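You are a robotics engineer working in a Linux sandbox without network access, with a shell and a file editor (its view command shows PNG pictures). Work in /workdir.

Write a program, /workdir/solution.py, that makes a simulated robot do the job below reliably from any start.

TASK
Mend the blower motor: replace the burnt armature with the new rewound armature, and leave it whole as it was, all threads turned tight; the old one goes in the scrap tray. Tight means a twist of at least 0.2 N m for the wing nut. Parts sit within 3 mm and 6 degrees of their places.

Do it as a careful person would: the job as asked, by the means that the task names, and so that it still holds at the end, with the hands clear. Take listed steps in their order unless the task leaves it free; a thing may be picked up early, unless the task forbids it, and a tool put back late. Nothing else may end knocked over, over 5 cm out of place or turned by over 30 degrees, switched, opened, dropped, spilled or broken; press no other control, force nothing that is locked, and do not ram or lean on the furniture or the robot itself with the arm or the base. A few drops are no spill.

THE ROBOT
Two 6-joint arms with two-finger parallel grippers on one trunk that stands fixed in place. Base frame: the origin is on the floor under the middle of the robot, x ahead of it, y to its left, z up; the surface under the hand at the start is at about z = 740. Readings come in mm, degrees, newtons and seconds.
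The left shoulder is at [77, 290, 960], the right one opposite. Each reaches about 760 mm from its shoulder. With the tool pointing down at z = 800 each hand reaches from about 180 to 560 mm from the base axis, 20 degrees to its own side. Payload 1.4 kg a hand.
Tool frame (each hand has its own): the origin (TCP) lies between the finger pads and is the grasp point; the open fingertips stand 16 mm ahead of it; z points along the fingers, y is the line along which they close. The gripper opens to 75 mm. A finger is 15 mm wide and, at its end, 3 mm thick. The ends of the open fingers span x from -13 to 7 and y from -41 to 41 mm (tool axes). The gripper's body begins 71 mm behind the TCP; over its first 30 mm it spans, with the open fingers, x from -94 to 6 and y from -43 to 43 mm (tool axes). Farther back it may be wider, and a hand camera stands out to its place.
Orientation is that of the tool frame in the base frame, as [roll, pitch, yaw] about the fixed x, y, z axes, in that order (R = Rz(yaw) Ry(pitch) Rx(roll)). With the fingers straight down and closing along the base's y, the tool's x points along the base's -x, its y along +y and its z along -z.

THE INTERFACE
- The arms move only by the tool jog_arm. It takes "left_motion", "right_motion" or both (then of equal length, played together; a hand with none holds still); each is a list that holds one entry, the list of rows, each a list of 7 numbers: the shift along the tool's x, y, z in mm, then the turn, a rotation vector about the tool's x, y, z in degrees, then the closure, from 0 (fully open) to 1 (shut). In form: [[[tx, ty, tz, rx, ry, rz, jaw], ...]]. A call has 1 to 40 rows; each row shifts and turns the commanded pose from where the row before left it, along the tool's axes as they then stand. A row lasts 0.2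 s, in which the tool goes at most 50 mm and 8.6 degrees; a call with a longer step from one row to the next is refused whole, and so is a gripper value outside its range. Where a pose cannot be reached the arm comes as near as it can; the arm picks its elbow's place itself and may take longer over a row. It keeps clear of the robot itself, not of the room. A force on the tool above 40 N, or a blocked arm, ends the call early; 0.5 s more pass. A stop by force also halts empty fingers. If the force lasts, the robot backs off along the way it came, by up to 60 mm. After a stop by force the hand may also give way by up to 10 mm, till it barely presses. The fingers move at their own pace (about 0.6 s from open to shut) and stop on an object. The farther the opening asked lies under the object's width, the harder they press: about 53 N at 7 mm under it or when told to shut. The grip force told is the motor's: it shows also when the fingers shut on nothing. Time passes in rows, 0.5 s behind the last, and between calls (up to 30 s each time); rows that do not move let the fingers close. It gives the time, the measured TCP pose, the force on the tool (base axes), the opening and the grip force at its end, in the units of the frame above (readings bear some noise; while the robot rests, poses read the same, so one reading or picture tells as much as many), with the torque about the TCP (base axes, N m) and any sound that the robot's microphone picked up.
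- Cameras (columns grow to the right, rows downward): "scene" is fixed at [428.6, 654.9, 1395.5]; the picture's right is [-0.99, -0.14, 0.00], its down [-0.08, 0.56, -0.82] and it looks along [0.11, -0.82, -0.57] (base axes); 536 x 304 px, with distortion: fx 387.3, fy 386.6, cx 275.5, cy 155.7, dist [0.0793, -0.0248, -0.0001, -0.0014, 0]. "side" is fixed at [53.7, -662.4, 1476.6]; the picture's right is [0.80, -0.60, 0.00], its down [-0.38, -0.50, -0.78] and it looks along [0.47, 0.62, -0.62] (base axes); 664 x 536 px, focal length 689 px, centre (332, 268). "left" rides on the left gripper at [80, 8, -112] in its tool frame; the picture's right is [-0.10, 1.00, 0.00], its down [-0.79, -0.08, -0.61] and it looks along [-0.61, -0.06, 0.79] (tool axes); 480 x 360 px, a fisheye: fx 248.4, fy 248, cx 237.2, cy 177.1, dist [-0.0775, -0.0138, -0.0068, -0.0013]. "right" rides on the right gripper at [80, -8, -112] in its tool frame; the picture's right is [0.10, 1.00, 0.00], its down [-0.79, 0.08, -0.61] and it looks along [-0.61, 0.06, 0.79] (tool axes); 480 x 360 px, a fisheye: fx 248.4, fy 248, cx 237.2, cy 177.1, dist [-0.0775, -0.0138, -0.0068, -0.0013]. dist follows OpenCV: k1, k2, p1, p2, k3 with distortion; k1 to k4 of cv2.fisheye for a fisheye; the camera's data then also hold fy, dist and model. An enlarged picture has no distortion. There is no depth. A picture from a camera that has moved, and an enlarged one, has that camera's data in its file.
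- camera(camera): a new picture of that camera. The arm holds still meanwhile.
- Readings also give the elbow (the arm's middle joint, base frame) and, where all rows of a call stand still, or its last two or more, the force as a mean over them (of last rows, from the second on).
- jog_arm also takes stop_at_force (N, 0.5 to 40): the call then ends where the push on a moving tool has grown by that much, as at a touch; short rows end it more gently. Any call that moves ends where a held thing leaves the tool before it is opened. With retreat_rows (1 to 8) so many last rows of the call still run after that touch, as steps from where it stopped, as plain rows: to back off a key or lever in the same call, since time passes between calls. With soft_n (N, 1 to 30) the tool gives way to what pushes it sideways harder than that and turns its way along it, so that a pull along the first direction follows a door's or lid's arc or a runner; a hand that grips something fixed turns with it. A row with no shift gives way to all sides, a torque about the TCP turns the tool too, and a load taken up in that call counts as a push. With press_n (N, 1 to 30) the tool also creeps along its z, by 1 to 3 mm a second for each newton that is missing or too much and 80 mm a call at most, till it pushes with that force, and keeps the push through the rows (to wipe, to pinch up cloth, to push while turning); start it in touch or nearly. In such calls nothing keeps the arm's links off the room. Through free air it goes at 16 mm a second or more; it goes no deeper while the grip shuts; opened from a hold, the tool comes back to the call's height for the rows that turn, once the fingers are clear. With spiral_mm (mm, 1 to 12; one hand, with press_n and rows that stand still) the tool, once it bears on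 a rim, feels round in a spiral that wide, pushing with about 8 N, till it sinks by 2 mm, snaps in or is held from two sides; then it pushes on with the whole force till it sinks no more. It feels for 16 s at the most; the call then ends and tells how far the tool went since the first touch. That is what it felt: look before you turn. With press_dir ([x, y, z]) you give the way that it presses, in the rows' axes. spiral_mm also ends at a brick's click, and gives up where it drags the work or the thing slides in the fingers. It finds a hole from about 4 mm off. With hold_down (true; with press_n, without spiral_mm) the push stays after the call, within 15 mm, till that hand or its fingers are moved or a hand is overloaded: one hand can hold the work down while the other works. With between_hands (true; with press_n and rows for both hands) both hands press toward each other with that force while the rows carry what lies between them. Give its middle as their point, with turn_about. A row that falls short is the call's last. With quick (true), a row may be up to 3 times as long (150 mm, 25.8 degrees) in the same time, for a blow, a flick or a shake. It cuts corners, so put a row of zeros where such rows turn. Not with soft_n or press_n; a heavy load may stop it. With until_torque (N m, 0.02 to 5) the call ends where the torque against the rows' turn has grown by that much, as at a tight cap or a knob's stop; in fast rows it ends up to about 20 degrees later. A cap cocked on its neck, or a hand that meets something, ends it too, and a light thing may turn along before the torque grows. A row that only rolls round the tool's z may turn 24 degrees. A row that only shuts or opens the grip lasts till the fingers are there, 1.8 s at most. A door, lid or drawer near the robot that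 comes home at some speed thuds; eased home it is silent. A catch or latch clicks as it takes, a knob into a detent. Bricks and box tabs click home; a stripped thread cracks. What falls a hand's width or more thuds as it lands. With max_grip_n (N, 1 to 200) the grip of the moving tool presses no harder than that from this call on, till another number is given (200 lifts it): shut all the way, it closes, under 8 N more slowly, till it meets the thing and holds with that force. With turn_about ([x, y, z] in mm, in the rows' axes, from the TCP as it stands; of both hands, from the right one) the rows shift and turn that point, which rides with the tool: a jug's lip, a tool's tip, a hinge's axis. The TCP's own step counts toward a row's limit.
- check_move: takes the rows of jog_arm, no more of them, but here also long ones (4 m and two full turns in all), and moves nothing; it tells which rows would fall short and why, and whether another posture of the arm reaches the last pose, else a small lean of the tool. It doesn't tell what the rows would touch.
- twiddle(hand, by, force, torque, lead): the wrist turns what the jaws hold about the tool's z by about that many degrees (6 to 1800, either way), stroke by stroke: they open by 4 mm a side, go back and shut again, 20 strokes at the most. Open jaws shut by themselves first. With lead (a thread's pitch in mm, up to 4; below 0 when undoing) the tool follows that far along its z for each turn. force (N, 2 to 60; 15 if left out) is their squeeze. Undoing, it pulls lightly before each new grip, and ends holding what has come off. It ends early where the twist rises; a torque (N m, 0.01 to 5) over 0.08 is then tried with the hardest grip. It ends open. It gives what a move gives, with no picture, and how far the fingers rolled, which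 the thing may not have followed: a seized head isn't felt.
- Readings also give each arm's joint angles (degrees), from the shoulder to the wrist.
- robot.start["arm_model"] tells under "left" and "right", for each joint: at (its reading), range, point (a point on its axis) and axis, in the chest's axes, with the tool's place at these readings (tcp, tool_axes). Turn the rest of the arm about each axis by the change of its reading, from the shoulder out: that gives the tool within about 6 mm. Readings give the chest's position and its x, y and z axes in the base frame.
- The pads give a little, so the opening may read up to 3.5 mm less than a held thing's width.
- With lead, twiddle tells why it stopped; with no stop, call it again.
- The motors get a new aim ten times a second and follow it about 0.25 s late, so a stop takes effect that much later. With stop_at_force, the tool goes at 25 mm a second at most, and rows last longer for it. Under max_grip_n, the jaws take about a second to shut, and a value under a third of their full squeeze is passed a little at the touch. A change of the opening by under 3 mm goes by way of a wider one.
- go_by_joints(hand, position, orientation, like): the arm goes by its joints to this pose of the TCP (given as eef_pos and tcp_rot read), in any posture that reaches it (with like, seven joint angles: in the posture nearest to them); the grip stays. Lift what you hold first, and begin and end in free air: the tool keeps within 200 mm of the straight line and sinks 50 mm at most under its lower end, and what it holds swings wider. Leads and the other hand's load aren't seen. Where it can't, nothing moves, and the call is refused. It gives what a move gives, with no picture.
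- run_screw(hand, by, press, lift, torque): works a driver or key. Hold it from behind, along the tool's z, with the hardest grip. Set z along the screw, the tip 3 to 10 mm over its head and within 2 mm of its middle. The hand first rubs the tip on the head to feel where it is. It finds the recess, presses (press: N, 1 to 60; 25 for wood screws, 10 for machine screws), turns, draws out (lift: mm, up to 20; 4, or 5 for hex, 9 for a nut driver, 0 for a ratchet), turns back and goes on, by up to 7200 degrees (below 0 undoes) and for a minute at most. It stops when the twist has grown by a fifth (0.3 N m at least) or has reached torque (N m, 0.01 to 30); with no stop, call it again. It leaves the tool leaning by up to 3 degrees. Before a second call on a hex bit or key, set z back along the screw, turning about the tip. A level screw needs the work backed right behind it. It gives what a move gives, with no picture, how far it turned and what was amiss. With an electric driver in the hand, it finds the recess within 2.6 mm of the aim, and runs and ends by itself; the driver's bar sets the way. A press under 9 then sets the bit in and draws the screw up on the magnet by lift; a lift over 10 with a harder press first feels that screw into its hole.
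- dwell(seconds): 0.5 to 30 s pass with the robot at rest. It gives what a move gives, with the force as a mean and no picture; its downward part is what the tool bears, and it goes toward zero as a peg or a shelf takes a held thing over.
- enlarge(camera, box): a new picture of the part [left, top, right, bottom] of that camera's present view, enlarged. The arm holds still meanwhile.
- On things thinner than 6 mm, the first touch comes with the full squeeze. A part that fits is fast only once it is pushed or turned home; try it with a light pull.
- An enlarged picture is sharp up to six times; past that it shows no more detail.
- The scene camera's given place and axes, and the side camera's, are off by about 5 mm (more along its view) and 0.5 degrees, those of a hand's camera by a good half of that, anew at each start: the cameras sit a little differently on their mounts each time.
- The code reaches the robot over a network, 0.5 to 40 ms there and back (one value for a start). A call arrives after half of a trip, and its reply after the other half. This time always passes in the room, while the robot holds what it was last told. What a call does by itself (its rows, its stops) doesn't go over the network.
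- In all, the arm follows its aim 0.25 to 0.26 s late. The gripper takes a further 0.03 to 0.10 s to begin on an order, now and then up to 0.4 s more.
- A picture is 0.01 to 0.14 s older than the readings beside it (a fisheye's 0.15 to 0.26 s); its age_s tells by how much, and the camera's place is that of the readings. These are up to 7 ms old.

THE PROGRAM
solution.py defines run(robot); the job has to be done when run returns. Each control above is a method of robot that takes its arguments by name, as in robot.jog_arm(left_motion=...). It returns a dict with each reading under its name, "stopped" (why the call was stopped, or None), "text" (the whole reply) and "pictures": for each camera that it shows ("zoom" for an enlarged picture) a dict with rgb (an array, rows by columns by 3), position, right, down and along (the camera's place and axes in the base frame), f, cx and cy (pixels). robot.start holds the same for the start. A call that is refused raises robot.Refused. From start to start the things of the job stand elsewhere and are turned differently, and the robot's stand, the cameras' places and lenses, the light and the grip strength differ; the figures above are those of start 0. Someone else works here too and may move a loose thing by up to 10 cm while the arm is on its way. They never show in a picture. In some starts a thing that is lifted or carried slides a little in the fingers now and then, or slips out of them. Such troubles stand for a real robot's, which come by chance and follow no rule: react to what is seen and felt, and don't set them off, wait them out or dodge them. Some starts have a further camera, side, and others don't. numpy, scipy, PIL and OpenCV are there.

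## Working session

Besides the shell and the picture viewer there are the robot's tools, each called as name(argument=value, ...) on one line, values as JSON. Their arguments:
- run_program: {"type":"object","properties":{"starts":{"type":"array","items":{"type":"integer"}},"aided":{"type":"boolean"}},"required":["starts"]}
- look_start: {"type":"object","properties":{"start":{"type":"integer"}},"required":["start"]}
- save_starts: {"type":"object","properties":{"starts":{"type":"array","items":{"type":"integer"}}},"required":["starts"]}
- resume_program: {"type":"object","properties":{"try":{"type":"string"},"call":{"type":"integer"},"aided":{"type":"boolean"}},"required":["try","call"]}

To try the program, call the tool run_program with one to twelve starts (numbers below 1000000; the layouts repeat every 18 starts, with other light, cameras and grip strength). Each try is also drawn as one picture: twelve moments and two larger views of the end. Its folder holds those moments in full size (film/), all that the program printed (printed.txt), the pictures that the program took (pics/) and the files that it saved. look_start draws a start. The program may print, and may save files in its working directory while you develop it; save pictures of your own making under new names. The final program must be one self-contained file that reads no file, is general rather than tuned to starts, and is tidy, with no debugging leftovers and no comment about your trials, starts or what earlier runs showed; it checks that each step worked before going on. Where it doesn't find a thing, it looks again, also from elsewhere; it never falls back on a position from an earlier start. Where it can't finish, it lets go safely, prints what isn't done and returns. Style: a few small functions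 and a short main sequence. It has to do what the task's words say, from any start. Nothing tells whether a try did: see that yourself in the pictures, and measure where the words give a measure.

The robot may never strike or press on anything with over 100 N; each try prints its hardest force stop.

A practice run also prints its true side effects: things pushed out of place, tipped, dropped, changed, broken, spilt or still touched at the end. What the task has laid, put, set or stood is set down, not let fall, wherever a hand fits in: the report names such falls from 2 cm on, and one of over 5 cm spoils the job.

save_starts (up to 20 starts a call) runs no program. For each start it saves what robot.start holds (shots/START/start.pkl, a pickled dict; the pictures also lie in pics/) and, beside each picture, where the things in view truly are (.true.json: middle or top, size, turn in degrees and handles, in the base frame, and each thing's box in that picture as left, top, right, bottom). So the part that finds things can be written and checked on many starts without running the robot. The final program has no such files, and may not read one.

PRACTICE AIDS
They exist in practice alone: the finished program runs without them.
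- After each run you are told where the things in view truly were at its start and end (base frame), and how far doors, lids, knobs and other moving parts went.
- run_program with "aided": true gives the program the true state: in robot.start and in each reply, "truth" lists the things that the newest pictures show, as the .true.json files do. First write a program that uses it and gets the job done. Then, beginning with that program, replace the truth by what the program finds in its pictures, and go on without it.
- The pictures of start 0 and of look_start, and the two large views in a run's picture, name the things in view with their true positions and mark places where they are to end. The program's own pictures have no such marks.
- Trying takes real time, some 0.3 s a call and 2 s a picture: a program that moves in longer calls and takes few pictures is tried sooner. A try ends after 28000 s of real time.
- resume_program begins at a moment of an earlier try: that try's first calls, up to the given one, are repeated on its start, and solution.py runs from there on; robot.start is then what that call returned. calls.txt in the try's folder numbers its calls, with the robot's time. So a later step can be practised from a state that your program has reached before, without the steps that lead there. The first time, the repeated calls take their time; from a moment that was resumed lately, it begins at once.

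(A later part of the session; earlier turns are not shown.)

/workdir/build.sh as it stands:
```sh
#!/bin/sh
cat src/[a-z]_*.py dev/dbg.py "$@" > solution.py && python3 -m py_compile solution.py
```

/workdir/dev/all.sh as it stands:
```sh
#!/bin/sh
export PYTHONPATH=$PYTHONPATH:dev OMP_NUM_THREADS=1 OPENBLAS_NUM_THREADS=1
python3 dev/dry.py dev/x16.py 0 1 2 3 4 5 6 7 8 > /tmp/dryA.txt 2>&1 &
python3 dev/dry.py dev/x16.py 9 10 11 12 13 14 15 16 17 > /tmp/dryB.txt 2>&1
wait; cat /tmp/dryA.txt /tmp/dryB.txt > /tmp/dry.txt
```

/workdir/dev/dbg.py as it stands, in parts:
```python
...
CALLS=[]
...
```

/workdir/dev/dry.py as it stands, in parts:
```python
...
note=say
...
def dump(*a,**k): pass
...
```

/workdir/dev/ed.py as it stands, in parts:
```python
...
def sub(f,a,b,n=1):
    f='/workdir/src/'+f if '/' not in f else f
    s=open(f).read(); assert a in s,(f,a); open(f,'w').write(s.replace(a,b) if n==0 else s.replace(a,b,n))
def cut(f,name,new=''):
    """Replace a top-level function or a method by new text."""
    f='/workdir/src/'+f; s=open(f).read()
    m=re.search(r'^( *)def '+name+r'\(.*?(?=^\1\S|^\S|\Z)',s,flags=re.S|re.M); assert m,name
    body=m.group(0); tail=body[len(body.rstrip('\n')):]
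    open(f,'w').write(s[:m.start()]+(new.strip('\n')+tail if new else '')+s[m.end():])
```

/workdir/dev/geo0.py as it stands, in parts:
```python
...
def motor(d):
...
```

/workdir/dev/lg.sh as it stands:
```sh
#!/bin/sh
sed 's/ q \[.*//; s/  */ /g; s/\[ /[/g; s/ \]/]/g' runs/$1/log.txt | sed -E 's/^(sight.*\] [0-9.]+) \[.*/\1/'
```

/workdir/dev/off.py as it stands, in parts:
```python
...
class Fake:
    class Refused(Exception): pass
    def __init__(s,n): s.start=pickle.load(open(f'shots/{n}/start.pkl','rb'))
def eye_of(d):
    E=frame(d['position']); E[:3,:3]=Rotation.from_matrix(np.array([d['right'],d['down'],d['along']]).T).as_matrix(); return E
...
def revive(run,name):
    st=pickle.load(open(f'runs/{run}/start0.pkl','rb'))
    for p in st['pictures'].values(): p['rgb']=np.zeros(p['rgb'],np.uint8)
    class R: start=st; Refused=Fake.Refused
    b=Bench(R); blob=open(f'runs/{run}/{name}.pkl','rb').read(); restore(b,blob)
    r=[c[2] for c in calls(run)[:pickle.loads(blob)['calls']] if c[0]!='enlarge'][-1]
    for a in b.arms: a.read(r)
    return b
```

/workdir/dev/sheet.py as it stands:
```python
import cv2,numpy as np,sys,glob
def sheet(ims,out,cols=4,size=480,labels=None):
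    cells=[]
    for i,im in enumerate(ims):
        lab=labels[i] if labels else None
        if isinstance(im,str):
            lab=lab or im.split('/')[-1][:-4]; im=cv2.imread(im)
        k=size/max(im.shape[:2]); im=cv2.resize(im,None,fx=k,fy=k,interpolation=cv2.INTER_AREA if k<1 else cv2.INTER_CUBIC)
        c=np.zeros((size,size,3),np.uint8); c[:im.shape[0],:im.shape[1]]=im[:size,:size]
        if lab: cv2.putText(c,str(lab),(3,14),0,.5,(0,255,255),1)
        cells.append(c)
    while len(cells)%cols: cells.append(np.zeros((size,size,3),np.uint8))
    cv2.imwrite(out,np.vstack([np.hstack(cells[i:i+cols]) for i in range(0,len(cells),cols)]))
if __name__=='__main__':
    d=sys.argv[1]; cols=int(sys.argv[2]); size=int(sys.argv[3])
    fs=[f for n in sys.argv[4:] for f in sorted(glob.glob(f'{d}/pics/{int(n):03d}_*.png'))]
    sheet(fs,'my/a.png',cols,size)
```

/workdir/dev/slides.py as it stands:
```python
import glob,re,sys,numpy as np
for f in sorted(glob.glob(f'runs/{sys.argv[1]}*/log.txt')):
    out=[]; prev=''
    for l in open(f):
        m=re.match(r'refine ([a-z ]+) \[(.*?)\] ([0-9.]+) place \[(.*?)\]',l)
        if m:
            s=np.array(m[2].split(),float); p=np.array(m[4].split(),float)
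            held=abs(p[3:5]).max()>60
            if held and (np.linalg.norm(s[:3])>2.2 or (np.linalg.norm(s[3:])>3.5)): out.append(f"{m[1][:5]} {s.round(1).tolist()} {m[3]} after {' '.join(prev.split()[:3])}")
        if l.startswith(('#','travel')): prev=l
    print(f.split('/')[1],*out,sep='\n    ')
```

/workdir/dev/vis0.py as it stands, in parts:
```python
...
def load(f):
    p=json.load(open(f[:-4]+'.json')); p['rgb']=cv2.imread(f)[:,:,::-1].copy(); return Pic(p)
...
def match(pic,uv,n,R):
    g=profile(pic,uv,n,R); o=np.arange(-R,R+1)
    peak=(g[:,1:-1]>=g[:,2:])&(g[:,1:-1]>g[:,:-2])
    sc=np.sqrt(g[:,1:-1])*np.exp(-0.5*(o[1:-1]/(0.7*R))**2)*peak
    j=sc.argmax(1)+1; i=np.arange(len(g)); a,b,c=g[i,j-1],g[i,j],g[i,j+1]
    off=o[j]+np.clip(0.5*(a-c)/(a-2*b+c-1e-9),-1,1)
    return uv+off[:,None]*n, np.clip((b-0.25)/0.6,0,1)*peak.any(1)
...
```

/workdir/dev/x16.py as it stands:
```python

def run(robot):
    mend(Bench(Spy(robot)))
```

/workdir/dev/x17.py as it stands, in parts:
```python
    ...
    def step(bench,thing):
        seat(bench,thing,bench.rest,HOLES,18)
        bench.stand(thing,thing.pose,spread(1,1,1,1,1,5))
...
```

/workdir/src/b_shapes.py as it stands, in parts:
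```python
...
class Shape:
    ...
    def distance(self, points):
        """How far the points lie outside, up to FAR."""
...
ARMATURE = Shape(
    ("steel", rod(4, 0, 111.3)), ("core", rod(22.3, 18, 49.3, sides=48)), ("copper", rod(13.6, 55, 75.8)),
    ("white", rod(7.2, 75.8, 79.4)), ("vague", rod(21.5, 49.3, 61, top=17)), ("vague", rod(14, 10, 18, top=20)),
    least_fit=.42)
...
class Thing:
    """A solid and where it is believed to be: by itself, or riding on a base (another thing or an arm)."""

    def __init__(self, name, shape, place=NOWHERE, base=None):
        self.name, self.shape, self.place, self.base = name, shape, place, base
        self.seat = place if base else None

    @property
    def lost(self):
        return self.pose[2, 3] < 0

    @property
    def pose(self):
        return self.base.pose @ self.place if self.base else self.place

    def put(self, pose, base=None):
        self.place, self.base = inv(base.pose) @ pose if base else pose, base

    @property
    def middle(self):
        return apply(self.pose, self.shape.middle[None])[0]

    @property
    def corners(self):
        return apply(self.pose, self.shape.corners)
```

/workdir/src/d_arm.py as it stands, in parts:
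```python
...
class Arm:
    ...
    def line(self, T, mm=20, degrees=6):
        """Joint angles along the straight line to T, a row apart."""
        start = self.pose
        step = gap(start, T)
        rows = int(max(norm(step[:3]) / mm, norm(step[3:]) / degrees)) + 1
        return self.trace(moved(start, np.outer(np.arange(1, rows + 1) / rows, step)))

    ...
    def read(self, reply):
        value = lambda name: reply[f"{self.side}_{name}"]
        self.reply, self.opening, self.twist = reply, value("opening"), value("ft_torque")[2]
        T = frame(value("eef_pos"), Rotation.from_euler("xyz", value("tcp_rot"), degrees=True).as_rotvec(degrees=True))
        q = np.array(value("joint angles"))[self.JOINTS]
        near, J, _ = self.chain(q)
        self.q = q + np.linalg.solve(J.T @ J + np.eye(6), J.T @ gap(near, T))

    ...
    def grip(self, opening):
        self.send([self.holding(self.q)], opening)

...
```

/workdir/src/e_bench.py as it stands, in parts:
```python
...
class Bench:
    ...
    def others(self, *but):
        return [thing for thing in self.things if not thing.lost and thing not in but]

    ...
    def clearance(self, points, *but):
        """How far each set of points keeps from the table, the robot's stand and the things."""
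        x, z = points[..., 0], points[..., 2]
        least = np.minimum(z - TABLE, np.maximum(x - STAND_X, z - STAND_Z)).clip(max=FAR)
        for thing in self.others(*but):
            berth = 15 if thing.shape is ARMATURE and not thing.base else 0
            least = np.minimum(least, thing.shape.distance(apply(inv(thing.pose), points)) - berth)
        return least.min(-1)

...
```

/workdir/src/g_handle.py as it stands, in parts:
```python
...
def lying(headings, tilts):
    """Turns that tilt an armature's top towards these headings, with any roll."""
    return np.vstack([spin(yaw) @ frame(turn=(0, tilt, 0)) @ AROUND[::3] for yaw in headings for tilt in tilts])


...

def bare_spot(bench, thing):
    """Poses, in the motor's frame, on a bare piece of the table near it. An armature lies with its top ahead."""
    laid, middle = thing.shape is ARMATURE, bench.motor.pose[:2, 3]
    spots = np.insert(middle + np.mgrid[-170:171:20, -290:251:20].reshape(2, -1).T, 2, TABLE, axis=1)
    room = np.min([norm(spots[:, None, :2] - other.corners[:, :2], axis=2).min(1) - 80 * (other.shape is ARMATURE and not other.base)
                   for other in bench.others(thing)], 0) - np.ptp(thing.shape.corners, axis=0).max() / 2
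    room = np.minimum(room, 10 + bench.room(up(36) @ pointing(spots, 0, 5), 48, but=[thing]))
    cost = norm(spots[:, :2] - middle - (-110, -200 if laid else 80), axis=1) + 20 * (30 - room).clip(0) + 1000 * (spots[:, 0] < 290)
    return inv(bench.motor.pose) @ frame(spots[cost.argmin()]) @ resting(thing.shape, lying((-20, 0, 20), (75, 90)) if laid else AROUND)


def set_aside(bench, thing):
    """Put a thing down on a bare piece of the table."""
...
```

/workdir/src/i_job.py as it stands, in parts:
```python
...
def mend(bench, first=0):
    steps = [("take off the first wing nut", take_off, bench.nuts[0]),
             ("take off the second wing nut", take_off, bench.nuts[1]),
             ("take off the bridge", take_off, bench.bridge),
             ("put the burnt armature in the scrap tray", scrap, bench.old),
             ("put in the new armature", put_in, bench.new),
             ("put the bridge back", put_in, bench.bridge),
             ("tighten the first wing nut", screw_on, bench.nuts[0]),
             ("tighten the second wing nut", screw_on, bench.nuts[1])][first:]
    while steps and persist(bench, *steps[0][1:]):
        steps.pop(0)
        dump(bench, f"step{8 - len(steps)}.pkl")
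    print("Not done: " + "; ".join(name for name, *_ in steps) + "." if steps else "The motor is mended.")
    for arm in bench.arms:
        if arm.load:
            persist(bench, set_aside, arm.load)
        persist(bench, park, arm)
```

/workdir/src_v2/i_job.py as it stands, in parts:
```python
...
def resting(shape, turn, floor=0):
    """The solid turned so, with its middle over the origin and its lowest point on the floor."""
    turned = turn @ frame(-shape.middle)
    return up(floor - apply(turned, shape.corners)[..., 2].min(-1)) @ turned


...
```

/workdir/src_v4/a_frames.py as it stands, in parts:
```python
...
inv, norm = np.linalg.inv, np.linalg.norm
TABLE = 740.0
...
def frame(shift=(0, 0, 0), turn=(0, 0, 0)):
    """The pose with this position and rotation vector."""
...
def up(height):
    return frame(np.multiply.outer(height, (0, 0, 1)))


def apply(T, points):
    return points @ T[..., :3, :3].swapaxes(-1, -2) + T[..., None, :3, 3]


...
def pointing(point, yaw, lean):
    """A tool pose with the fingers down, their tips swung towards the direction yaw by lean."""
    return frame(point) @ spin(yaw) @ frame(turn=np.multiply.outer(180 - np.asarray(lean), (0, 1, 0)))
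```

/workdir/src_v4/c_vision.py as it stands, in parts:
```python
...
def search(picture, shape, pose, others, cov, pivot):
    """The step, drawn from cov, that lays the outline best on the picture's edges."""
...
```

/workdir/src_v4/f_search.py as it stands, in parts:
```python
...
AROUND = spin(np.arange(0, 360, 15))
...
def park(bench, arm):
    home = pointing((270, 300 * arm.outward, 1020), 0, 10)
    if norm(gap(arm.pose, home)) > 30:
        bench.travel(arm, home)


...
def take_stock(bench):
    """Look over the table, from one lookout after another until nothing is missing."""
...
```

```bash
cd /workdir; export PYTHONPATH=$PYTHONPATH:dev; sed -i "s|    f='/workdir/src/'+f; s=open(f).read()|    f='/workdir/src/'+f if '/' not in f else f; s=open(f).read()|" dev/ed.py; python3 - <<'EOF'
from ed import *
cut('src/g_handle.py','bare_spot','''def bare_spot(bench, thing):
    """Poses, in the motor's frame, on a bare piece of the table near it. An armature lies with its top ahead."""
    laid, middle = thing.shape is ARMATURE, bench.motor.pose[:2, 3]
    spots = np.insert(np.mgrid[335:516:20, -290:251:20].reshape(2, -1).T + (0, middle[1]), 2, TABLE, axis=1)
    apart = np.min([norm(spots[:, None, :2] - other.corners[:, :2], axis=2).min(1) - 5 * other.berth
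                    for other in bench.others(thing)], 0) - np.ptp(thing.shape.corners, axis=0).max() / 2
    room = np.minimum(apart, 10 + bench.room(up(36) @ pointing(spots, 0, 5), 48, but=[thing]))
    cost = norm(spots[:, :2] - middle - (-110, -200 if laid else 40), axis=1) + 20 * (30 - room).clip(0)
    turns = lying((-20, 0, 20), (75, 90)) if laid else AROUND
    return inv(bench.motor.pose) @ frame(spots[cost.argmin()]) @ resting(thing.shape, turns)
''')
sub('src/b_shapes.py','''    @property
    def pose(self):
        return self.base.pose''','''    @property
    def berth(self):
        """The extra distance to keep: an armature that stands by itself topples at a touch."""
        return 15 if self.shape is ARMATURE and not self.base else 0

    @property
    def pose(self):
        return self.base.pose''')
sub('src/e_bench.py','''            berth = 15 if thing.shape is ARMATURE and not thing.base else 0
            least = np.minimum(least, thing.shape.distance(apply(inv(thing.pose), points)) - berth)''','''            least = np.minimum(least, thing.shape.distance(apply(inv(thing.pose), points)) - thing.berth)''')
cut('src/i_job.py','persist','''def start_afresh(bench):
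    """Free the fingers of whatever they do not carry, and look over the table."""
    for arm in bench.arms:
        if not arm.load and arm.opening < 35:
            arm.grip(arm.opening + 25)
    take_stock(bench)


def attempt(bench, step, *arguments):
    """Tells whether the step worked."""
    try:
        step(bench, *arguments)
        return True
    except (Trouble, bench.Refused, np.linalg.LinAlgError) as trouble:
        print(f"Trouble: {trouble}.")
        note("TROUBLE", len(CALLS), trouble)
        dump(bench, f"trouble{len(CALLS)}.pkl")
        return False


def persist(bench, step, thing):
    return any(attempt(bench, start_afresh) and attempt(bench, step, thing) for _ in range(6))


def withdraw(bench, arm):
    """Set down what the hand still holds, and take it clear of the work."""
    if arm.load:
        set_aside(bench, arm.load)
    park(bench, arm)
''')
sub('src/i_job.py','''        if arm.load:
            persist(bench, set_aside, arm.load)
        persist(bench, park, arm)''','''        any(attempt(bench, withdraw, arm) for _ in range(3))''')
EOF
cat > dev/drysum.py <<'EOF'
import re,math
L=open('/tmp/dry.txt').read().split('\n'); out=''
for i,l in enumerate(L):
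    s=l.strip()
    if re.fullmatch(r'\d+',s): out+='\n'+s+': '
    elif s.startswith('plan'): m=re.match(r"plan (\w+) \w+ \('(.)\w+', [a-z.0-9]*\(?([-\d.]+)\)?, 'lean', (\d+)",s); out+=(f'{m[1][:3]}{m[2].upper()}{m[4]}/{float(m[3]):.0f} ' if m else s+' ')
    elif s.startswith('lower'):
        z=[float(x) for x in re.search(r'tool z \[([^]]*)\]',s)[1].split()]
        p=[float(x) for x in re.search(r'\[([^]]*)\]',L[i+1])[1].split()]
        if 'burnt' in s or p[2]<800: out+=f'>({p[0]:.0f},{p[1]:.0f})l{math.degrees(math.acos(min(1,-z[2]))):.0f} '
    elif s.startswith(('TROUBLE','FAILED','Not done','Traceback')): out+=s+' '
    elif s.startswith('travel'):
        sp=float(re.search(r'spare (\S+)',s)[1])
        if sp<0: out+=f'!spare{sp} '
    elif s.startswith('{'): out+=re.sub(r"[^\d ]",'',s)
print(out)
EOF
V=plan,wrench,TROUBLE,lower,travel sh dev/all.sh; python3 dev/drysum.py
```

```text
0: >(352,99)l24 >(374,160)l11 bruL20/26 >(333,0)l20 burR40/27 >(525,-311)l39 newL40/27 bruL20/26 winL25/29 winL10/31  124  434  36930 16 
1: >(392,169)l20 >(334,210)l11 bruL20/20 >(337,90)l20 burL20/24 >(547,-161)l62 newL20/30 bruL20/20 winL20/30 winL10/24  109  428  36155 13 
2: >(352,99)l24 >(374,160)l11 bruL20/26 >(333,0)l20 burR40/27 >(525,-311)l39 newL20/30 bruL20/26 winL25/29 winL10/31  124  433  36765 14 
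3: >(334,300)l0 >(394,320)l0 bruL0/27 >(495,340)l0 burL50/25 >(474,-212)l38 newL20/30 bruL0/27 winL5/31 winL5/31  103  347  33030 16 
4: >(352,99)l24 >(374,160)l11 bruL20/26 >(333,0)l20 burR40/27 >(525,-311)l39 newL40/27 bruL20/26 winL25/29 winL10/31  124  434  36910 14 
5: >(354,200)l11 >(374,260)l0 bruL5/27 >(335,100)l0 burR50/25 >(537,-281)l26 newL10/31 bruL5/27 winL10/31 winL5/30  118  352  33320 11 
6: >(354,200)l11 >(374,260)l0 bruL5/27 >(335,100)l0 burR50/25 >(537,-281)l26 newL20/30 bruL5/27 winL10/31 winL5/30  118  352  33520 14 
7: >(353,149)l14 >(374,210)l0 bruL15/27 >(336,50)l14 burR40/26 >(525,-339)l39 newR40/26 bruL15/27 winL15/30 winL5/27  123  433  36735 11 
8: >(354,300)l0 >(374,360)l0 bruL0/27 >(335,200)l0 burL40/27 >(525,-111)l39 newL40/27 bruL0/27 winL5/30 winL5/31  103  350  33285 9 
9: >(353,149)l14 >(374,210)l0 bruL15/27 >(336,50)l14 burR40/26 >(525,-339)l39 newL40/27 bruL15/27 winL15/30 winL5/26  124  432  36580 16 
10: >(354,250)l0 >(374,310)l0 bruL0/27 >(435,390)l0 burL40/26 >(511,-160)l39 newL10/31 bruL0/27 winL5/27 winL5/31  103  346  32945 13 
11: >(334,400)l0 >(394,420)l0 bruL0/27 >(495,440)l0 burL40/27 >(475,-111)l39 newL30/29 bruL0/27 winL5/31 winL5/31  103  344  33065 15 
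12: >(354,250)l0 >(374,310)l0 bruL0/27 >(335,150)l0 burL40/26 >(511,-160)l39 newL30/29 bruL0/27 winL5/27 winL5/31  103  346  32865 12 
13: >(354,250)l0 >(374,310)l0 bruL0/27 >(435,390)l0 burL40/26 >(511,-160)l39 newL10/31 bruL0/27 winL5/27 winL5/31  103  346  32945 12 
14: >(333,249)l14 >(394,270)l0 bruL15/27 >(496,271)l14 burR40/26 >(525,-261)l39 newL20/30 bruL15/27 winL15/30 winL5/26  124  432  36760 12 
15: >(334,320)l0 >(394,320)l0 bruL0/27 >(495,340)l0 burR40/25 >(487,-283)l39 newL10/31 bruL0/27 winL5/31 winL5/31  118  351  33625 11 
16: >(334,400)l0 >(394,420)l0 bruL0/27 >(495,440)l0 burL40/27 >(475,-111)l39 newL10/31 bruL0/27 winL5/31 winL5/31  103  344  32965 11 
17: >(354,200)l11 >(374,260)l0 bruL5/27 >(335,100)l0 burR50/25 >(537,-281)l26 newL30/29 bruL5/27 winL10/31 winL5/30  118  352  33540 10 
```

```bash
cd /workdir; export PYTHONPATH=$PYTHONPATH:dev; python3 - <<'EOF'
from off import *
# top-down rectified scene pictures for all layouts
ims=[]
for n in range(18):
    st=pickle.load(open(f'shots/{n}/start.pkl','rb')); d=st['pictures']['scene']
    E=eye_of(d); xs,ys=np.meshgrid(np.arange(900,180,-3),np.arange(560,-520,-3),indexing='ij')
    P=np.stack([xs,ys,np.full(xs.shape,740)],-1).astype(float); p=(P-E[:3,3])@E[:3,:3]
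    uv=(p[...,:2]/p[...,2:]); r2=(uv**2).sum(-1,keepdims=True); k=d.get('dist',[0,0]); uv=uv*(1+k[0]*r2+k[1]*r2**2)*d['f']+[d['cx'],d['cy']]
    im=cv2.remap(np.ascontiguousarray(d['rgb'][:,:,::-1]),uv.astype(np.float32),None,cv2.INTER_LINEAR)
    for x in (335,500,600,700): cv2.line(im,(0,(900-x)//3),(12,(900-x)//3),(0,255,255),1); cv2.putText(im,str(x),(12,(900-x)//3+3),0,.3,(0,255,255))
    for y in (400,200,0,-200): cv2.line(im,((560-y)//3,232),((560-y)//3,240),(0,255,255),1); cv2.putText(im,str(y),((560-y)//3-8,228),0,.3,(0,255,255))
    cv2.putText(im,str(n),(330,20),0,.6,(255,255,255),2); ims.append(im)
rows=[np.hstack(ims[i:i+4]) for i in (0,4,8,12)]
cv2.imwrite('my/top18.jpg',np.vstack(rows+[np.hstack(ims[16:]+[ims[0]*0]*2)]))
EOF
```

```text
(no output)
```

View /workdir/my/top18.jpg

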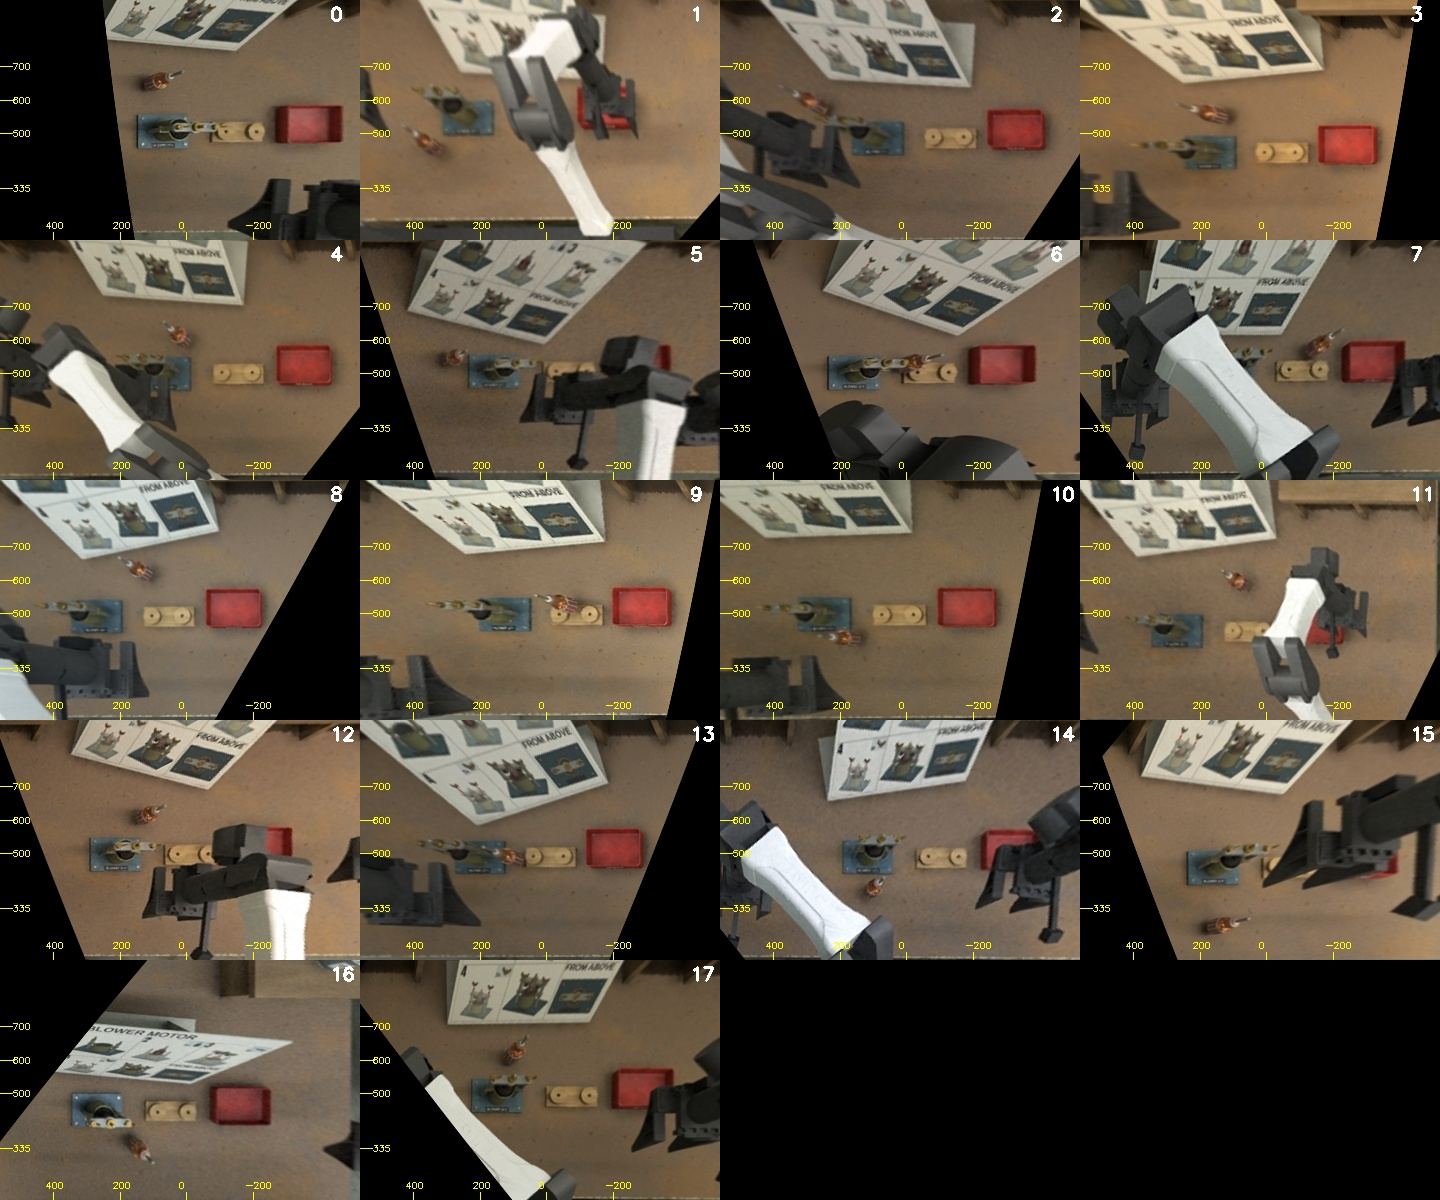

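```bash
cd /workdir; export PYTHONPATH=$PYTHONPATH:dev; sed -i 's/np.mgrid\[335:516:20, -290:251:20\]/np.mgrid[330:411:20, -290:251:10]/' src/g_handle.py; V=plan,wrench,TROUBLE,lower,travel sh dev/all.sh; python3 dev/drysum.py; ./build.sh dev/x16.py
```

```text
0: >(367,109)l24 >(329,70)l11 bruL20/26 >(388,210)l20 burR40/27 >(525,-311)l39 newL40/27 bruL20/26 winL25/29 winL10/31  124  434  36940 11 
1: >(407,169)l20 >(349,200)l11 bruL20/20 >(352,90)l20 burL20/24 >(547,-161)l62 newL20/30 bruL20/20 winL20/30 winL10/24  109  428  36085 10 
2: >(367,109)l24 >(329,70)l11 bruL20/26 >(388,210)l20 burR40/27 >(525,-311)l39 newL20/30 bruL20/26 winL25/29 winL10/31  124  433  36805 10 
3: >(329,290)l0 >(389,310)l0 bruL0/27 >(330,40)l0 burL50/25 >(474,-212)l38 newL20/30 bruL0/27 winL5/31 winL5/31  103  347  32780 11 
4: >(367,109)l24 >(329,70)l11 bruL20/26 >(388,210)l20 burR40/27 >(525,-311)l39 newL40/27 bruL20/26 winL25/29 winL10/31  124  434  36950 10 
5: >(369,210)l11 >(329,170)l0 bruL5/27 >(330,310)l0 burR50/25 >(537,-281)l26 newL10/31 bruL5/27 winL10/31 winL5/30  118  352  33550 10 
6: >(369,210)l11 >(329,170)l0 bruL5/27 >(390,310)l0 burR50/25 >(537,-281)l26 newL20/30 bruL5/27 winL10/31 winL5/30  118  352  33660 9 
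7: >(368,159)l14 >(329,120)l0 bruL15/27 >(391,260)l14 burR40/26 >(525,-339)l39 newR40/26 bruL15/27 winL15/30 winL5/27  123  433  36845 14 
8: >(369,310)l0 >(329,270)l0 bruL0/27 >(390,410)l0 burL40/27 >(525,-111)l39 newL40/27 bruL0/27 winL5/30 winL5/31  103  350  33375 13 
9: >(368,159)l14 >(329,120)l0 bruL15/27 >(391,260)l14 burR40/26 >(525,-339)l39 newL40/27 bruL15/27 winL15/30 winL5/26  124  432  36700 12 
10: >(369,260)l0 >(369,330)l0 bruL0/27 >(390,430)l0 burL40/26 >(511,-160)l39 newL10/31 bruL0/27 winL5/27 winL5/31  103  346  33005 9 
11: >(329,390)l0 >(389,410)l0 bruL0/27 >(330,140)l0 burL40/27 >(475,-111)l39 newL30/29 bruL0/27 winL5/31 winL5/31  103  346  32865 9 
12: >(369,260)l0 >(329,220)l0 bruL0/27 >(390,360)l0 burL40/26 >(511,-160)l39 newL30/29 bruL0/27 winL5/27 winL5/31  103  346  32985 9 
13: >(369,260)l0 >(329,220)l0 bruL0/27 >(390,360)l0 burL40/26 >(511,-160)l39 newL10/31 bruL0/27 winL5/27 winL5/31  103  346  32925 10 
14: >(388,259)l14 >(329,250)l0 bruL15/27 >(411,360)l14 burR40/26 >(525,-261)l39 newL20/30 bruL15/27 winL15/30 winL5/26  124  432  36940 12 
15: >(329,310)l0 >(389,310)l0 bruL0/27 >(350,410)l0 burR40/25 >(487,-283)l39 newL10/31 bruL0/27 winL5/31 winL5/31  118  351  33695 9 
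16: >(329,390)l0 >(389,410)l0 bruL0/27 >(330,500)l0 burL40/27 >(475,-111)l39 newL10/31 bruL0/27 winL5/31 winL5/31  103  346  33115 10 
17: >(369,210)l11 >(329,170)l0 bruL5/27 >(390,310)l0 burR50/25 >(537,-281)l26 newL30/29 bruL5/27 winL10/31 winL5/30  118  352  33700 10 
```

run_program(starts=[55,57,70,64,73,66])

```text
start 55: the program ran to its end; ended at 1413 s after 859 calls; force stops 0; side effects: none; picture: runs/040_start55/film.png
truly, at the start (base frame, mm): rewound armature middle [447.0, 308.0, 796.0], turned -38.0 degrees; brush bridge middle [547.0, 220.0, 831.0], turned -90.0 degrees; wing nut middle [547.0, 266.0, 848.0], turned -90.0 degrees; wing nut middle [547.0, 174.0, 848.0], turned -90.0 degrees; burnt armature middle [547.0, 220.0, 806.0], turned -90.0 degrees; scrap top [565.0, -200.0, 744.0], turned -90.0 degrees; scrap tray middle [565.0, -200.0, 755.0], turned -90.0 degrees
truly, at the end (base frame, mm): rewound armature middle [547.0, 220.0, 806.0], turned -35.0 degrees; brush bridge middle [546.0, 220.0, 831.0], turned -90.0 degrees; wing nut middle [547.0, 266.0, 848.0], turned -128.0 degrees; wing nut middle [547.0, 174.0, 848.0], turned -126.0 degrees; burnt armature middle [553.0, -187.0, 767.0], turned 150.0 degrees; scrap top [565.0, -200.0, 744.0], turned -90.0 degrees; scrap tray middle [565.0, -200.0, 755.0], turned -90.0 degrees
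The motor is mended.

start 57: the program crashed; ended at 612 s after 350 calls; force stops 0; side effects: none; picture: runs/040_start57/film.png
truly, at the start (base frame, mm): rewound armature middle [549.0, 120.0, 796.0], turned 142.0 degrees; brush bridge middle [447.0, 170.0, 831.0], turned -90.0 degrees; wing nut middle [447.0, 216.0, 848.0], turned -90.0 degrees; wing nut middle [447.0, 124.0, 848.0], turned -90.0 degrees; burnt armature middle [447.0, 170.0, 806.0], turned -90.0 degrees; scrap top [465.0, -250.0, 744.0], turned -90.0 degrees; scrap tray middle [465.0, -250.0, 755.0], turned -90.0 degrees
truly, at the end (base frame, mm): rewound armature middle [447.0, 170.0, 806.0], turned 145.0 degrees; brush bridge middle [326.0, 43.0, 756.0], turned -16.0 degrees; wing nut middle [390.0, 311.0, 749.0], turned -76.0 degrees; wing nut middle [330.0, 291.0, 749.0], turned -76.0 degrees; burnt armature middle [473.0, -240.0, 767.0], turned -21.0 degrees; scrap top [465.0, -250.0, 744.0], turned -90.0 degrees; scrap tray middle [465.0, -250.0, 755.0], turned -90.0 degrees; leaflet middle [769.0, 48.0, 873.0], turned -85.0 degrees
solution.py:859: RuntimeWarning: invalid value encountered in arccos
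  note("plan", thing.name, best[1] and (best[1][0].side, round(best[0], 1), "lean", round(np.degrees(np.arccos(-best[1][1][2, 2])))))
Traceback (most recent call last):
  File "solution.py", line 1308, in run
    mend(Bench(Spy(robot)))
    ~~~~^^^^^^^^^^^^^^^^^^^
  File "solution.py", line 1229, in mend
    while steps and persist(bench, *steps[0][1:]):
                    ~~~~~~~^^^^^^^^^^^^^^^^^^^^^^
  File "solution.py", line 1210, in persist
    return any(attempt(bench, start_afresh) and attempt(bench, step, thing) for _ in range(6))
  File "solution.py", line 1210, in <genexpr>
    return any(attempt(bench, start_afresh) and attempt(bench, step, thing) for _ in range(6))
                                                ~~~~~~~^^^^^^^^^^^^^^^^^^^^
  File "solution.py", line 1200, in attempt
    step(bench, *arguments)
    ~~~~^^^^^^^^^^^^^^^^^^^
  File "solution.py", line 1172, in put_in
    arm = take(bench, thing, bench.motor.pose @ places)
  File "solution.py", line 986, in take
    if thing.base not in bench.arms and (way := plan(bench, thing, targets, arms, grips)):
                                                ~~~~^^^^^^^^^^^^^^^^^^^^^^^^^^^^^^^^^^^^
  File "solution.py", line 859, in plan
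    note("plan", thing.name, best[1] and (best[1][0].side, round(best[0], 1), "lean", round(np.degrees(np.arccos(-best[1][1][2, 2])))))
                                                                                      ~~~~~^^^^^^^^^^^^^^^^^^^^^^^^^^^^^^^^^^^^^^^^^^
ValueError: cannot convert float NaN to integer

start 70: the program ran to its end; ended at 1462 s after 917 calls; force stops 0; side effects: none; picture: runs/040_start70/film.png
truly, at the start (base frame, mm): rewound armature middle [349.0, 164.0, 796.0], turned -117.0 degrees; brush bridge middle [447.0, 270.0, 831.0], turned -90.0 degrees; wing nut middle [447.0, 316.0, 848.0], turned -90.0 degrees; wing nut middle [447.0, 224.0, 848.0], turned -90.0 degrees; burnt armature middle [447.0, 270.0, 806.0], turned -90.0 degrees; scrap top [465.0, -150.0, 744.0], turned -90.0 degrees; scrap tray middle [465.0, -150.0, 755.0], turned -90.0 degrees; leaflet middle [640.0, 191.0, 873.0], turned -95.0 degrees
truly, at the end (base frame, mm): rewound armature middle [447.0, 270.0, 806.0], turned -120.0 degrees; brush bridge middle [447.0, 270.0, 831.0], turned -90.0 degrees; wing nut middle [336.0, 372.0, 746.0], turned 57.0 degrees; wing nut middle [447.0, 224.0, 848.0], turned -116.0 degrees; burnt armature middle [474.0, -138.0, 767.0], turned -25.0 degrees; scrap top [465.0, -150.0, 744.0], turned -90.0 degrees; scrap tray middle [465.0, -150.0, 755.0], turned -90.0 degrees; leaflet middle [640.0, 191.0, 873.0], turned -95.0 degrees
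Trouble: the wing nut slipped out.
Trouble: cannot find the wing nut.
Trouble: cannot find the wing nut.
Trouble: cannot find the wing nut.
Trouble: cannot find the wing nut.
Trouble: cannot find the wing nut.
Trouble: cannot find the wing nut.
Not done: tighten the second wing nut.

start 64: the program ran to its end; ended at 1129 s after 614 calls; force stops 0; side effects: none; picture: runs/040_start64/film.png
truly, at the start (base frame, mm): rewound armature middle [425.0, 126.0, 796.0], turned -35.0 degrees; brush bridge middle [497.0, 220.0, 831.0], turned -90.0 degrees; wing nut middle [497.0, 266.0, 848.0], turned -90.0 degrees; wing nut middle [497.0, 174.0, 848.0], turned -90.0 degrees; burnt armature middle [497.0, 220.0, 806.0], turned -90.0 degrees; scrap top [515.0, -200.0, 744.0], turned -90.0 degrees; scrap tray middle [515.0, -200.0, 755.0], turned -90.0 degrees
truly, at the end (base frame, mm): rewound armature middle [497.0, 220.0, 806.0], turned -35.0 degrees; brush bridge middle [498.0, 220.0, 831.0], turned -90.0 degrees; wing nut middle [497.0, 266.0, 848.0], turned -126.0 degrees; wing nut middle [497.0, 174.0, 848.0], turned -119.0 degrees; burnt armature middle [539.0, -186.0, 767.0], turned -21.0 degrees; scrap top [515.0, -200.0, 744.0], turned -90.0 degrees; scrap tray middle [515.0, -200.0, 755.0], turned -90.0 degrees
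The motor is mended.

start 73: the program ran to its end; ended at 1460 s after 890 calls; force stops 0; side effects: none; picture: runs/040_start73/film.png
truly, at the start (base frame, mm): rewound armature middle [447.0, 308.0, 796.0], turned -38.0 degrees; brush bridge middle [547.0, 220.0, 831.0], turned -90.0 degrees; wing nut middle [547.0, 266.0, 848.0], turned -90.0 degrees; wing nut middle [547.0, 174.0, 848.0], turned -90.0 degrees; burnt armature middle [547.0, 220.0, 806.0], turned -90.0 degrees; scrap top [565.0, -200.0, 744.0], turned -90.0 degrees; scrap tray middle [565.0, -200.0, 755.0], turned -90.0 degrees
truly, at the end (base frame, mm): rewound armature middle [547.0, 220.0, 806.0], turned -34.0 degrees; brush bridge middle [547.0, 220.0, 831.0], turned -90.0 degrees; wing nut middle [547.0, 266.0, 848.0], turned -127.0 degrees; wing nut middle [547.0, 174.0, 848.0], turned -139.0 degrees; burnt armature middle [559.0, -190.0, 767.0], turned 43.0 degrees; scrap top [565.0, -200.0, 744.0], turned -90.0 degrees; scrap tray middle [565.0, -200.0, 755.0], turned -90.0 degrees
Trouble: the wing nut is not where it was.
The motor is mended.

start 66: the program ran to its end; ended at 1121 s after 591 calls; force stops 0; side effects: none; picture: runs/040_start66/film.png
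truly, at the start (base frame, mm): rewound armature middle [602.0, 147.0, 796.0], turned 112.0 degrees; brush bridge middle [497.0, 220.0, 831.0], turned -90.0 degrees; wing nut middle [497.0, 266.0, 848.0], turned -90.0 degrees; wing nut middle [497.0, 174.0, 848.0], turned -90.0 degrees; burnt armature middle [497.0, 220.0, 806.0], turned -90.0 degrees; scrap top [515.0, -200.0, 744.0], turned -90.0 degrees; scrap tray middle [515.0, -200.0, 755.0], turned -90.0 degrees
truly, at the end (base frame, mm): rewound armature middle [497.0, 220.0, 806.0], turned 106.0 degrees; brush bridge middle [497.0, 220.0, 831.0], turned -90.0 degrees; wing nut middle [497.0, 266.0, 848.0], turned -125.0 degrees; wing nut middle [497.0, 174.0, 848.0], turned -124.0 degrees; burnt armature middle [535.0, -181.0, 767.0], turned -21.0 degrees; scrap top [515.0, -200.0, 744.0], turned -90.0 degrees; scrap tray middle [515.0, -200.0, 755.0], turned -90.0 degrees
The motor is mended.
```

```bash
cd /workdir; export PYTHONPATH=$PYTHONPATH:dev; sed -i 's/round(np.degrees(np.arccos(-best\[1\]\[1\]\[2, 2\])))/round(np.degrees(np.arccos(-.9999 * best[1][1][2, 2])))/' src/g_handle.py; sh dev/lg.sh 040_start70 | grep -B22 -A30 -m1 "TROUBLE" | cut -c1-230; echo; sh dev/lg.sh 040_start73 | grep -B14 -A26 -m1 "TROUBLE" | cut -c1-230; python3 dev/slides.py 040
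```

```text
sight rest [0.99 -0.59 -0.04 -0.04 0.1 0.02] 0.75
sight new armature [-0.59 0.45 -1.5 -0.31 -0.39 -0.11] 0.7
sight wing nut [-1.06 1.44 0.54 0.25 0.06 -0.18] 0.86
wrench left 5 180 0.0 12
travel left [447.01 319.06 905.59] level [906. 906.] spare 5.0 [25. 25.]
sight motor [0.52 0.66 0.77 -0.06 0.25 0.41] 0.89
refine wing nut [0.06 0.12 -0.5 0.04 -0.65 0.13] 0.9 place [0.06 46.13 98.5 -0.48 -0.54 90.12]
sight motor [0.15 -0.05 0.25 0.09 -0.04 0.01] 0.88
refine wing nut [0.2 -0.03 -0.33 -0.1 -0.04 0.16] 0.86 place [0.26 46.1 98.17 -0.59 -0.49 90.28]
sight motor [-0.42 0.06 -0.53 0.05 0.06 -0.18] 0.91
refine wing nut [-0.17 -0.08 0.11 0.29 -0.2 0.59] 0.83 place [-0.17 45.92 99.11 0.31 0.44 -179.45]
sight motor [0.08 -0.26 -0.31 -0.03 -0.04 -0.05] 0.91
refine wing nut [-0.13 -0.19 -0.19 0.22 -0.44 0.55] 0.86 place [-0.13 45.81 100.92 -0.69 -0.35 179.44]
sight motor [0.41 -0.35 0.04 0.01 -0.01 -0.08] 0.92
refine wing nut [-0.09 -0.1 0.26 0.08 0.32 -2.5] 0.84 place [-0.1 45.9 103.18 0.52 -0.15 176.93]
#170 350s pull at [450.21 317.1 867.27] [-1.28 -0.64 0.5 -0.02 0.35 0.08] F [-2.2, -1.6, -8.9] M [0.02, 0.01, -0.04] o 30.6 51.2
#176 362s pull at [451.52 315.93 880.1] [-0.38 -0.8 13.02 0.01 -0.22 -0.07] F [0.2, 0.9, -1.2] M [0.0, -0.04, -0.03] o 30.6 51.2
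refine wing nut [0.87 -0.6 0.57 1.28 0.03 1.24] 0.77 place [-0.05 -0.03 21.07 -126.63 -124.32 4.39]
lower wing nut tool z [0.06 0.01 -1.] y [-0.24 0.97 -0.] axis [-0. 0. 1.]
travel left [348.58 411.96 781.02] level [896. 896.] spare 2.0 [11.26 20.]
 !! 182 jog_arm ['stopped in row 11 (left hand): the held thing left the tool; the commanded pose is now the measured one']
#183 379s STOPPED stopped in row 11 (left hand): the held thing left the tool; the commanded pose is now the measured one at [348.06 411.03 779.8] F [-0.3, -0.2, -1.0] M [0.03, 0.03, 0.06] o 0.0 39.0
TROUBLE 183 the wing nut slipped out
DUMP trouble183.pkl 183
travel left [380. 90. 990.] level [891. 891.] spare 3.4 [23.45 25.]
sight motor [-0.03 -0.05 1.5 -0.21 0.3 -0.08] 0.86
sight scrap tray [-0.33 0.12 -0.58 0.07 -0.15 0.06] 0.79
sight rest [0.86 -0.13 0.02 -0.03 0.12 0.06] 0.76
sight new armature [-1.01 0.52 -1.47 -0.17 -0.32 -0.46] 0.7
sight wing nut [-0.22 -0.01 0.04 0. 0.07 0.15] 0.59
refine wing nut [-0.49 -0.67 -5.33 0.64 0.43 -12.28] 0.21 place [0. -46. 102. 0. 0. 90.]
refine wing nut [-3.78 2.04 -11.14 -1.28 -2.71 -4.96] 0.28 place [0. -46. 102. 0. 0. 120.]
refine wing nut [-2.07 -0.97 -15.42 1.91 -4.47 22.67] 0.25 place [0. -46. 102. 0. 0. 150.]
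refine wing nut [-2.23 -1.09 -14.86 2.11 -3.92 9.81] 0.16 place [0. -46. 102. 0. 0. 180.]
refine wing nut [2.28 -2.64 1.32 2.65 1.88 -15.67] 0.23 place [0. -46. 102. -0. -0. -150.]
refine wing nut [1.05 -2.74 -7.19 2.06 1.56 -16.57] 0.28 place [0. -46. 102. -0. -0. -120.]
hunches wing nut [[328, 356]] [0.18]
 turns [0.36 0.34 0.41 0.48 0.9 0.89] in view True 40
sight wing nut [1.54 1.35 0.11 0.02 -0.01 0.31] 0.89
sight wing nut [-0.14 -0.17 0.12 0.02 -0.02 0.] 0.91
found wing nut [328.73 351.47 748.75] [0. -0. 1.] 122.0
refine wing nut [-3.53 2.37 -1.54 -1.39 -1.37 -12.19] 0.27 place [0. 46. 102. 0. 0. 90.]
refine wing nut [-4.21 1.32 -10.68 -0.84 -3.3 2.75] 0.23 place [0. 46. 102. 0. 0. 120.]
refine wing nut [-3.97 1.28 -10.97 -0.43 -3.53 -2.07] 0.17 place [0. 46. 102. 0. 0. 150.]
refine wing nut [-0.87 -0.38 -6.34 1.05 -0.75 14.06] 0.26 place [0. 46. 102. 0. 0. 180.]
refine wing nut [-2.11 0.69 -6.82 -0.6 -0.77 7.64] 0.19 place [0. 46. 102. -0. -0. -150.]
refine wing nut [-2.46 1.3 -4.08 -1.67 -0.27 1.5] 0.19 place [0. 46. 102. -0. -0. -120.]
hunches wing nut [[340, 376]] [0.18]
 turns [0.34 0. 0. 0. 0. 0.] in view True 4
sight wing nut [21.87 -1.23 -4.68 0.12 -0.67 5.15] 0.42
travel left [270. 300. 1020.] level [989. 989.] spare 5.0 [25. 25.]
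travel right [380. -90. 990.] level [990. 990.] spare 5.0 [25. 25.]
mount right [2.46 2.67 1.61 0.27 0.1 0.05] 0.7651157

twists [0] 100.91
twists [0] 100.66
sight motor [0.17 -0.22 -0.21 -0.04 0.01 -0.02] 0.89
refine wing nut [0.06 -0.01 0.01 0.07 -0.02 -1.02] 0.85 place [0.06 45.98 100.67 0.07 -0.04 39.08]
twists [0] 100.42
twists [0] 100.17
twists [0] 99.92
twists [0] 99.67
sight motor [0.09 0.21 0.3 -0. -0.01 0.01] 0.88
refine wing nut [0.02 0.02 0.02 0.27 -0.11 -0.74] 0.87 place [0.02 46.02 99.69 0.21 -0.21 39.43]
twists [0. 0.03 0.07 0.06 0.06 0.05] 99.43
#827 1350s bad grasp 36 True z 99.43 at [562.14 295.86 864.11] [16.36 9.59 3.63 1.48 -3.93 2.18] F [-2.5, 3.0, 0.6] M [0.01, -0.19, -0.03] o 2.2 50.3
sight motor [-0.08 -0.31 0.01 0.01 -0.01 0.03] 0.88
refine wing nut [-0.07 0.1 0.03 0.21 -0.35 0.97] 0.38 place [0. 46. 99.43 0. 0. -53.54]
TROUBLE 830 the wing nut is not where it was
DUMP trouble830.pkl 830
travel left [380. 90. 990.] level [891. 891.] spare 2.0 [14.5 40.]
sight motor [0.33 -0.24 -0.14 -0.29 -0.08 -0.04] 0.89
sight scrap tray [-0.29 0.39 -0.1 -0.05 -0.03 0.02] 0.76
sight rest [0.06 0.42 0.56 0. 0.09 0.] 0.87
refine wing nut [1.87 -2.71 -1.9 1.71 2.01 -37.71] 0.35 place [0. 46. 102. 0. 0. 90.]
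refine wing nut [-2.56 2.62 -5.72 -1. -3.11 -31.91] 0.3 place [0. 46. 102. 0. 0. 120.]
refine wing nut [-2.15 1.99 -5.09 -1.04 -3.83 32.09] 0.36 place [0. 46. 102. 0. 0. 150.]
refine wing nut [0.01 -0.55 -2. 0.36 -0.21 28.77] 0.86 place [-0.01 45.45 100. 0.44 0.32 -151.23]
wrench left 15 90 -5.0 12
travel left [535.78 280.75 904.56] level [905. 905.] spare 6.0 [40. 26.]
sight motor [-0.19 1.12 0.01 0.2 0.2 0.17] 0.9
refine wing nut [-0.18 0.52 -0.04 -0.43 0.11 0.5] 0.93 place [-0.17 45.98 99.96 0.13 -0.2 -150.74]
sight motor [0.07 0.06 -0.27 -0.03 -0. -0.02] 0.9
refine wing nut [0.01 0.14 -0.11 -0.28 0.03 -0.4] 0.87 place [-0.15 46.12 99.86 -0.03 -0.55 -151.14]
sight motor [0.18 0.21 -0.21 0.04 0. 0.03] 0.9
refine wing nut [0.02 -0.04 -0.11 -0.26 -0.19 0.6] 0.91 place [-0.13 46.08 99.75 0.13 -0.97 -150.54]
twists [0. 0.03 0.06 0.05 0.07] 99.53
twists [0. 0.05 0.06 0.05 0.01 0.] 99.27
twists [0. 0.07 0.05 0.03 0.01 0.01] 99.02
twists [0. 0.04 0.13 0.23 0.36 0.38 0.44 0.43 0.53 0.53] 99.0
sight motor [0.52 -1.24 0.41 -0.1 -0.04 0.02] 0.84
refine wing nut [0.03 -0.09 -0.52 -0.04 -0.15 0.91] 0.86 place [0.03 45.91 98.48 0.14 -0.14 -127.15]
DUMP step8.pkl 889
travel left [270. 300. 1020.] level [899. 899.] spare 7.4 [27.42 40.]
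040_start55
040_start57
040_start64
040_start66
    wing  [1.4, -1.6, 0.8, 0.8, -1.0, -0.4] 0.88 after #86 172s pull
    wing  [1.4, -1.2, 2.5, 1.1, -0.4, 0.1] 0.88 after #174 349s pull
    burnt [-2.7, -0.1, 0.2, 0.0, -1.7, 0.3] 0.64 after #241 469s lifted
040_start70
    wing  [1.4, -1.0, 1.8, 1.7, -0.6, -0.7] 0.75 after #86 182s pull
040_start73
    wing  [-0.1, 1.1, 3.1, 1.5, -0.6, 0.4] 0.8 after #302 493s pull
    brush [-0.2, -0.0, -8.1, 0.2, -0.6, 0.1] 0.92 after travel left [331.41
```

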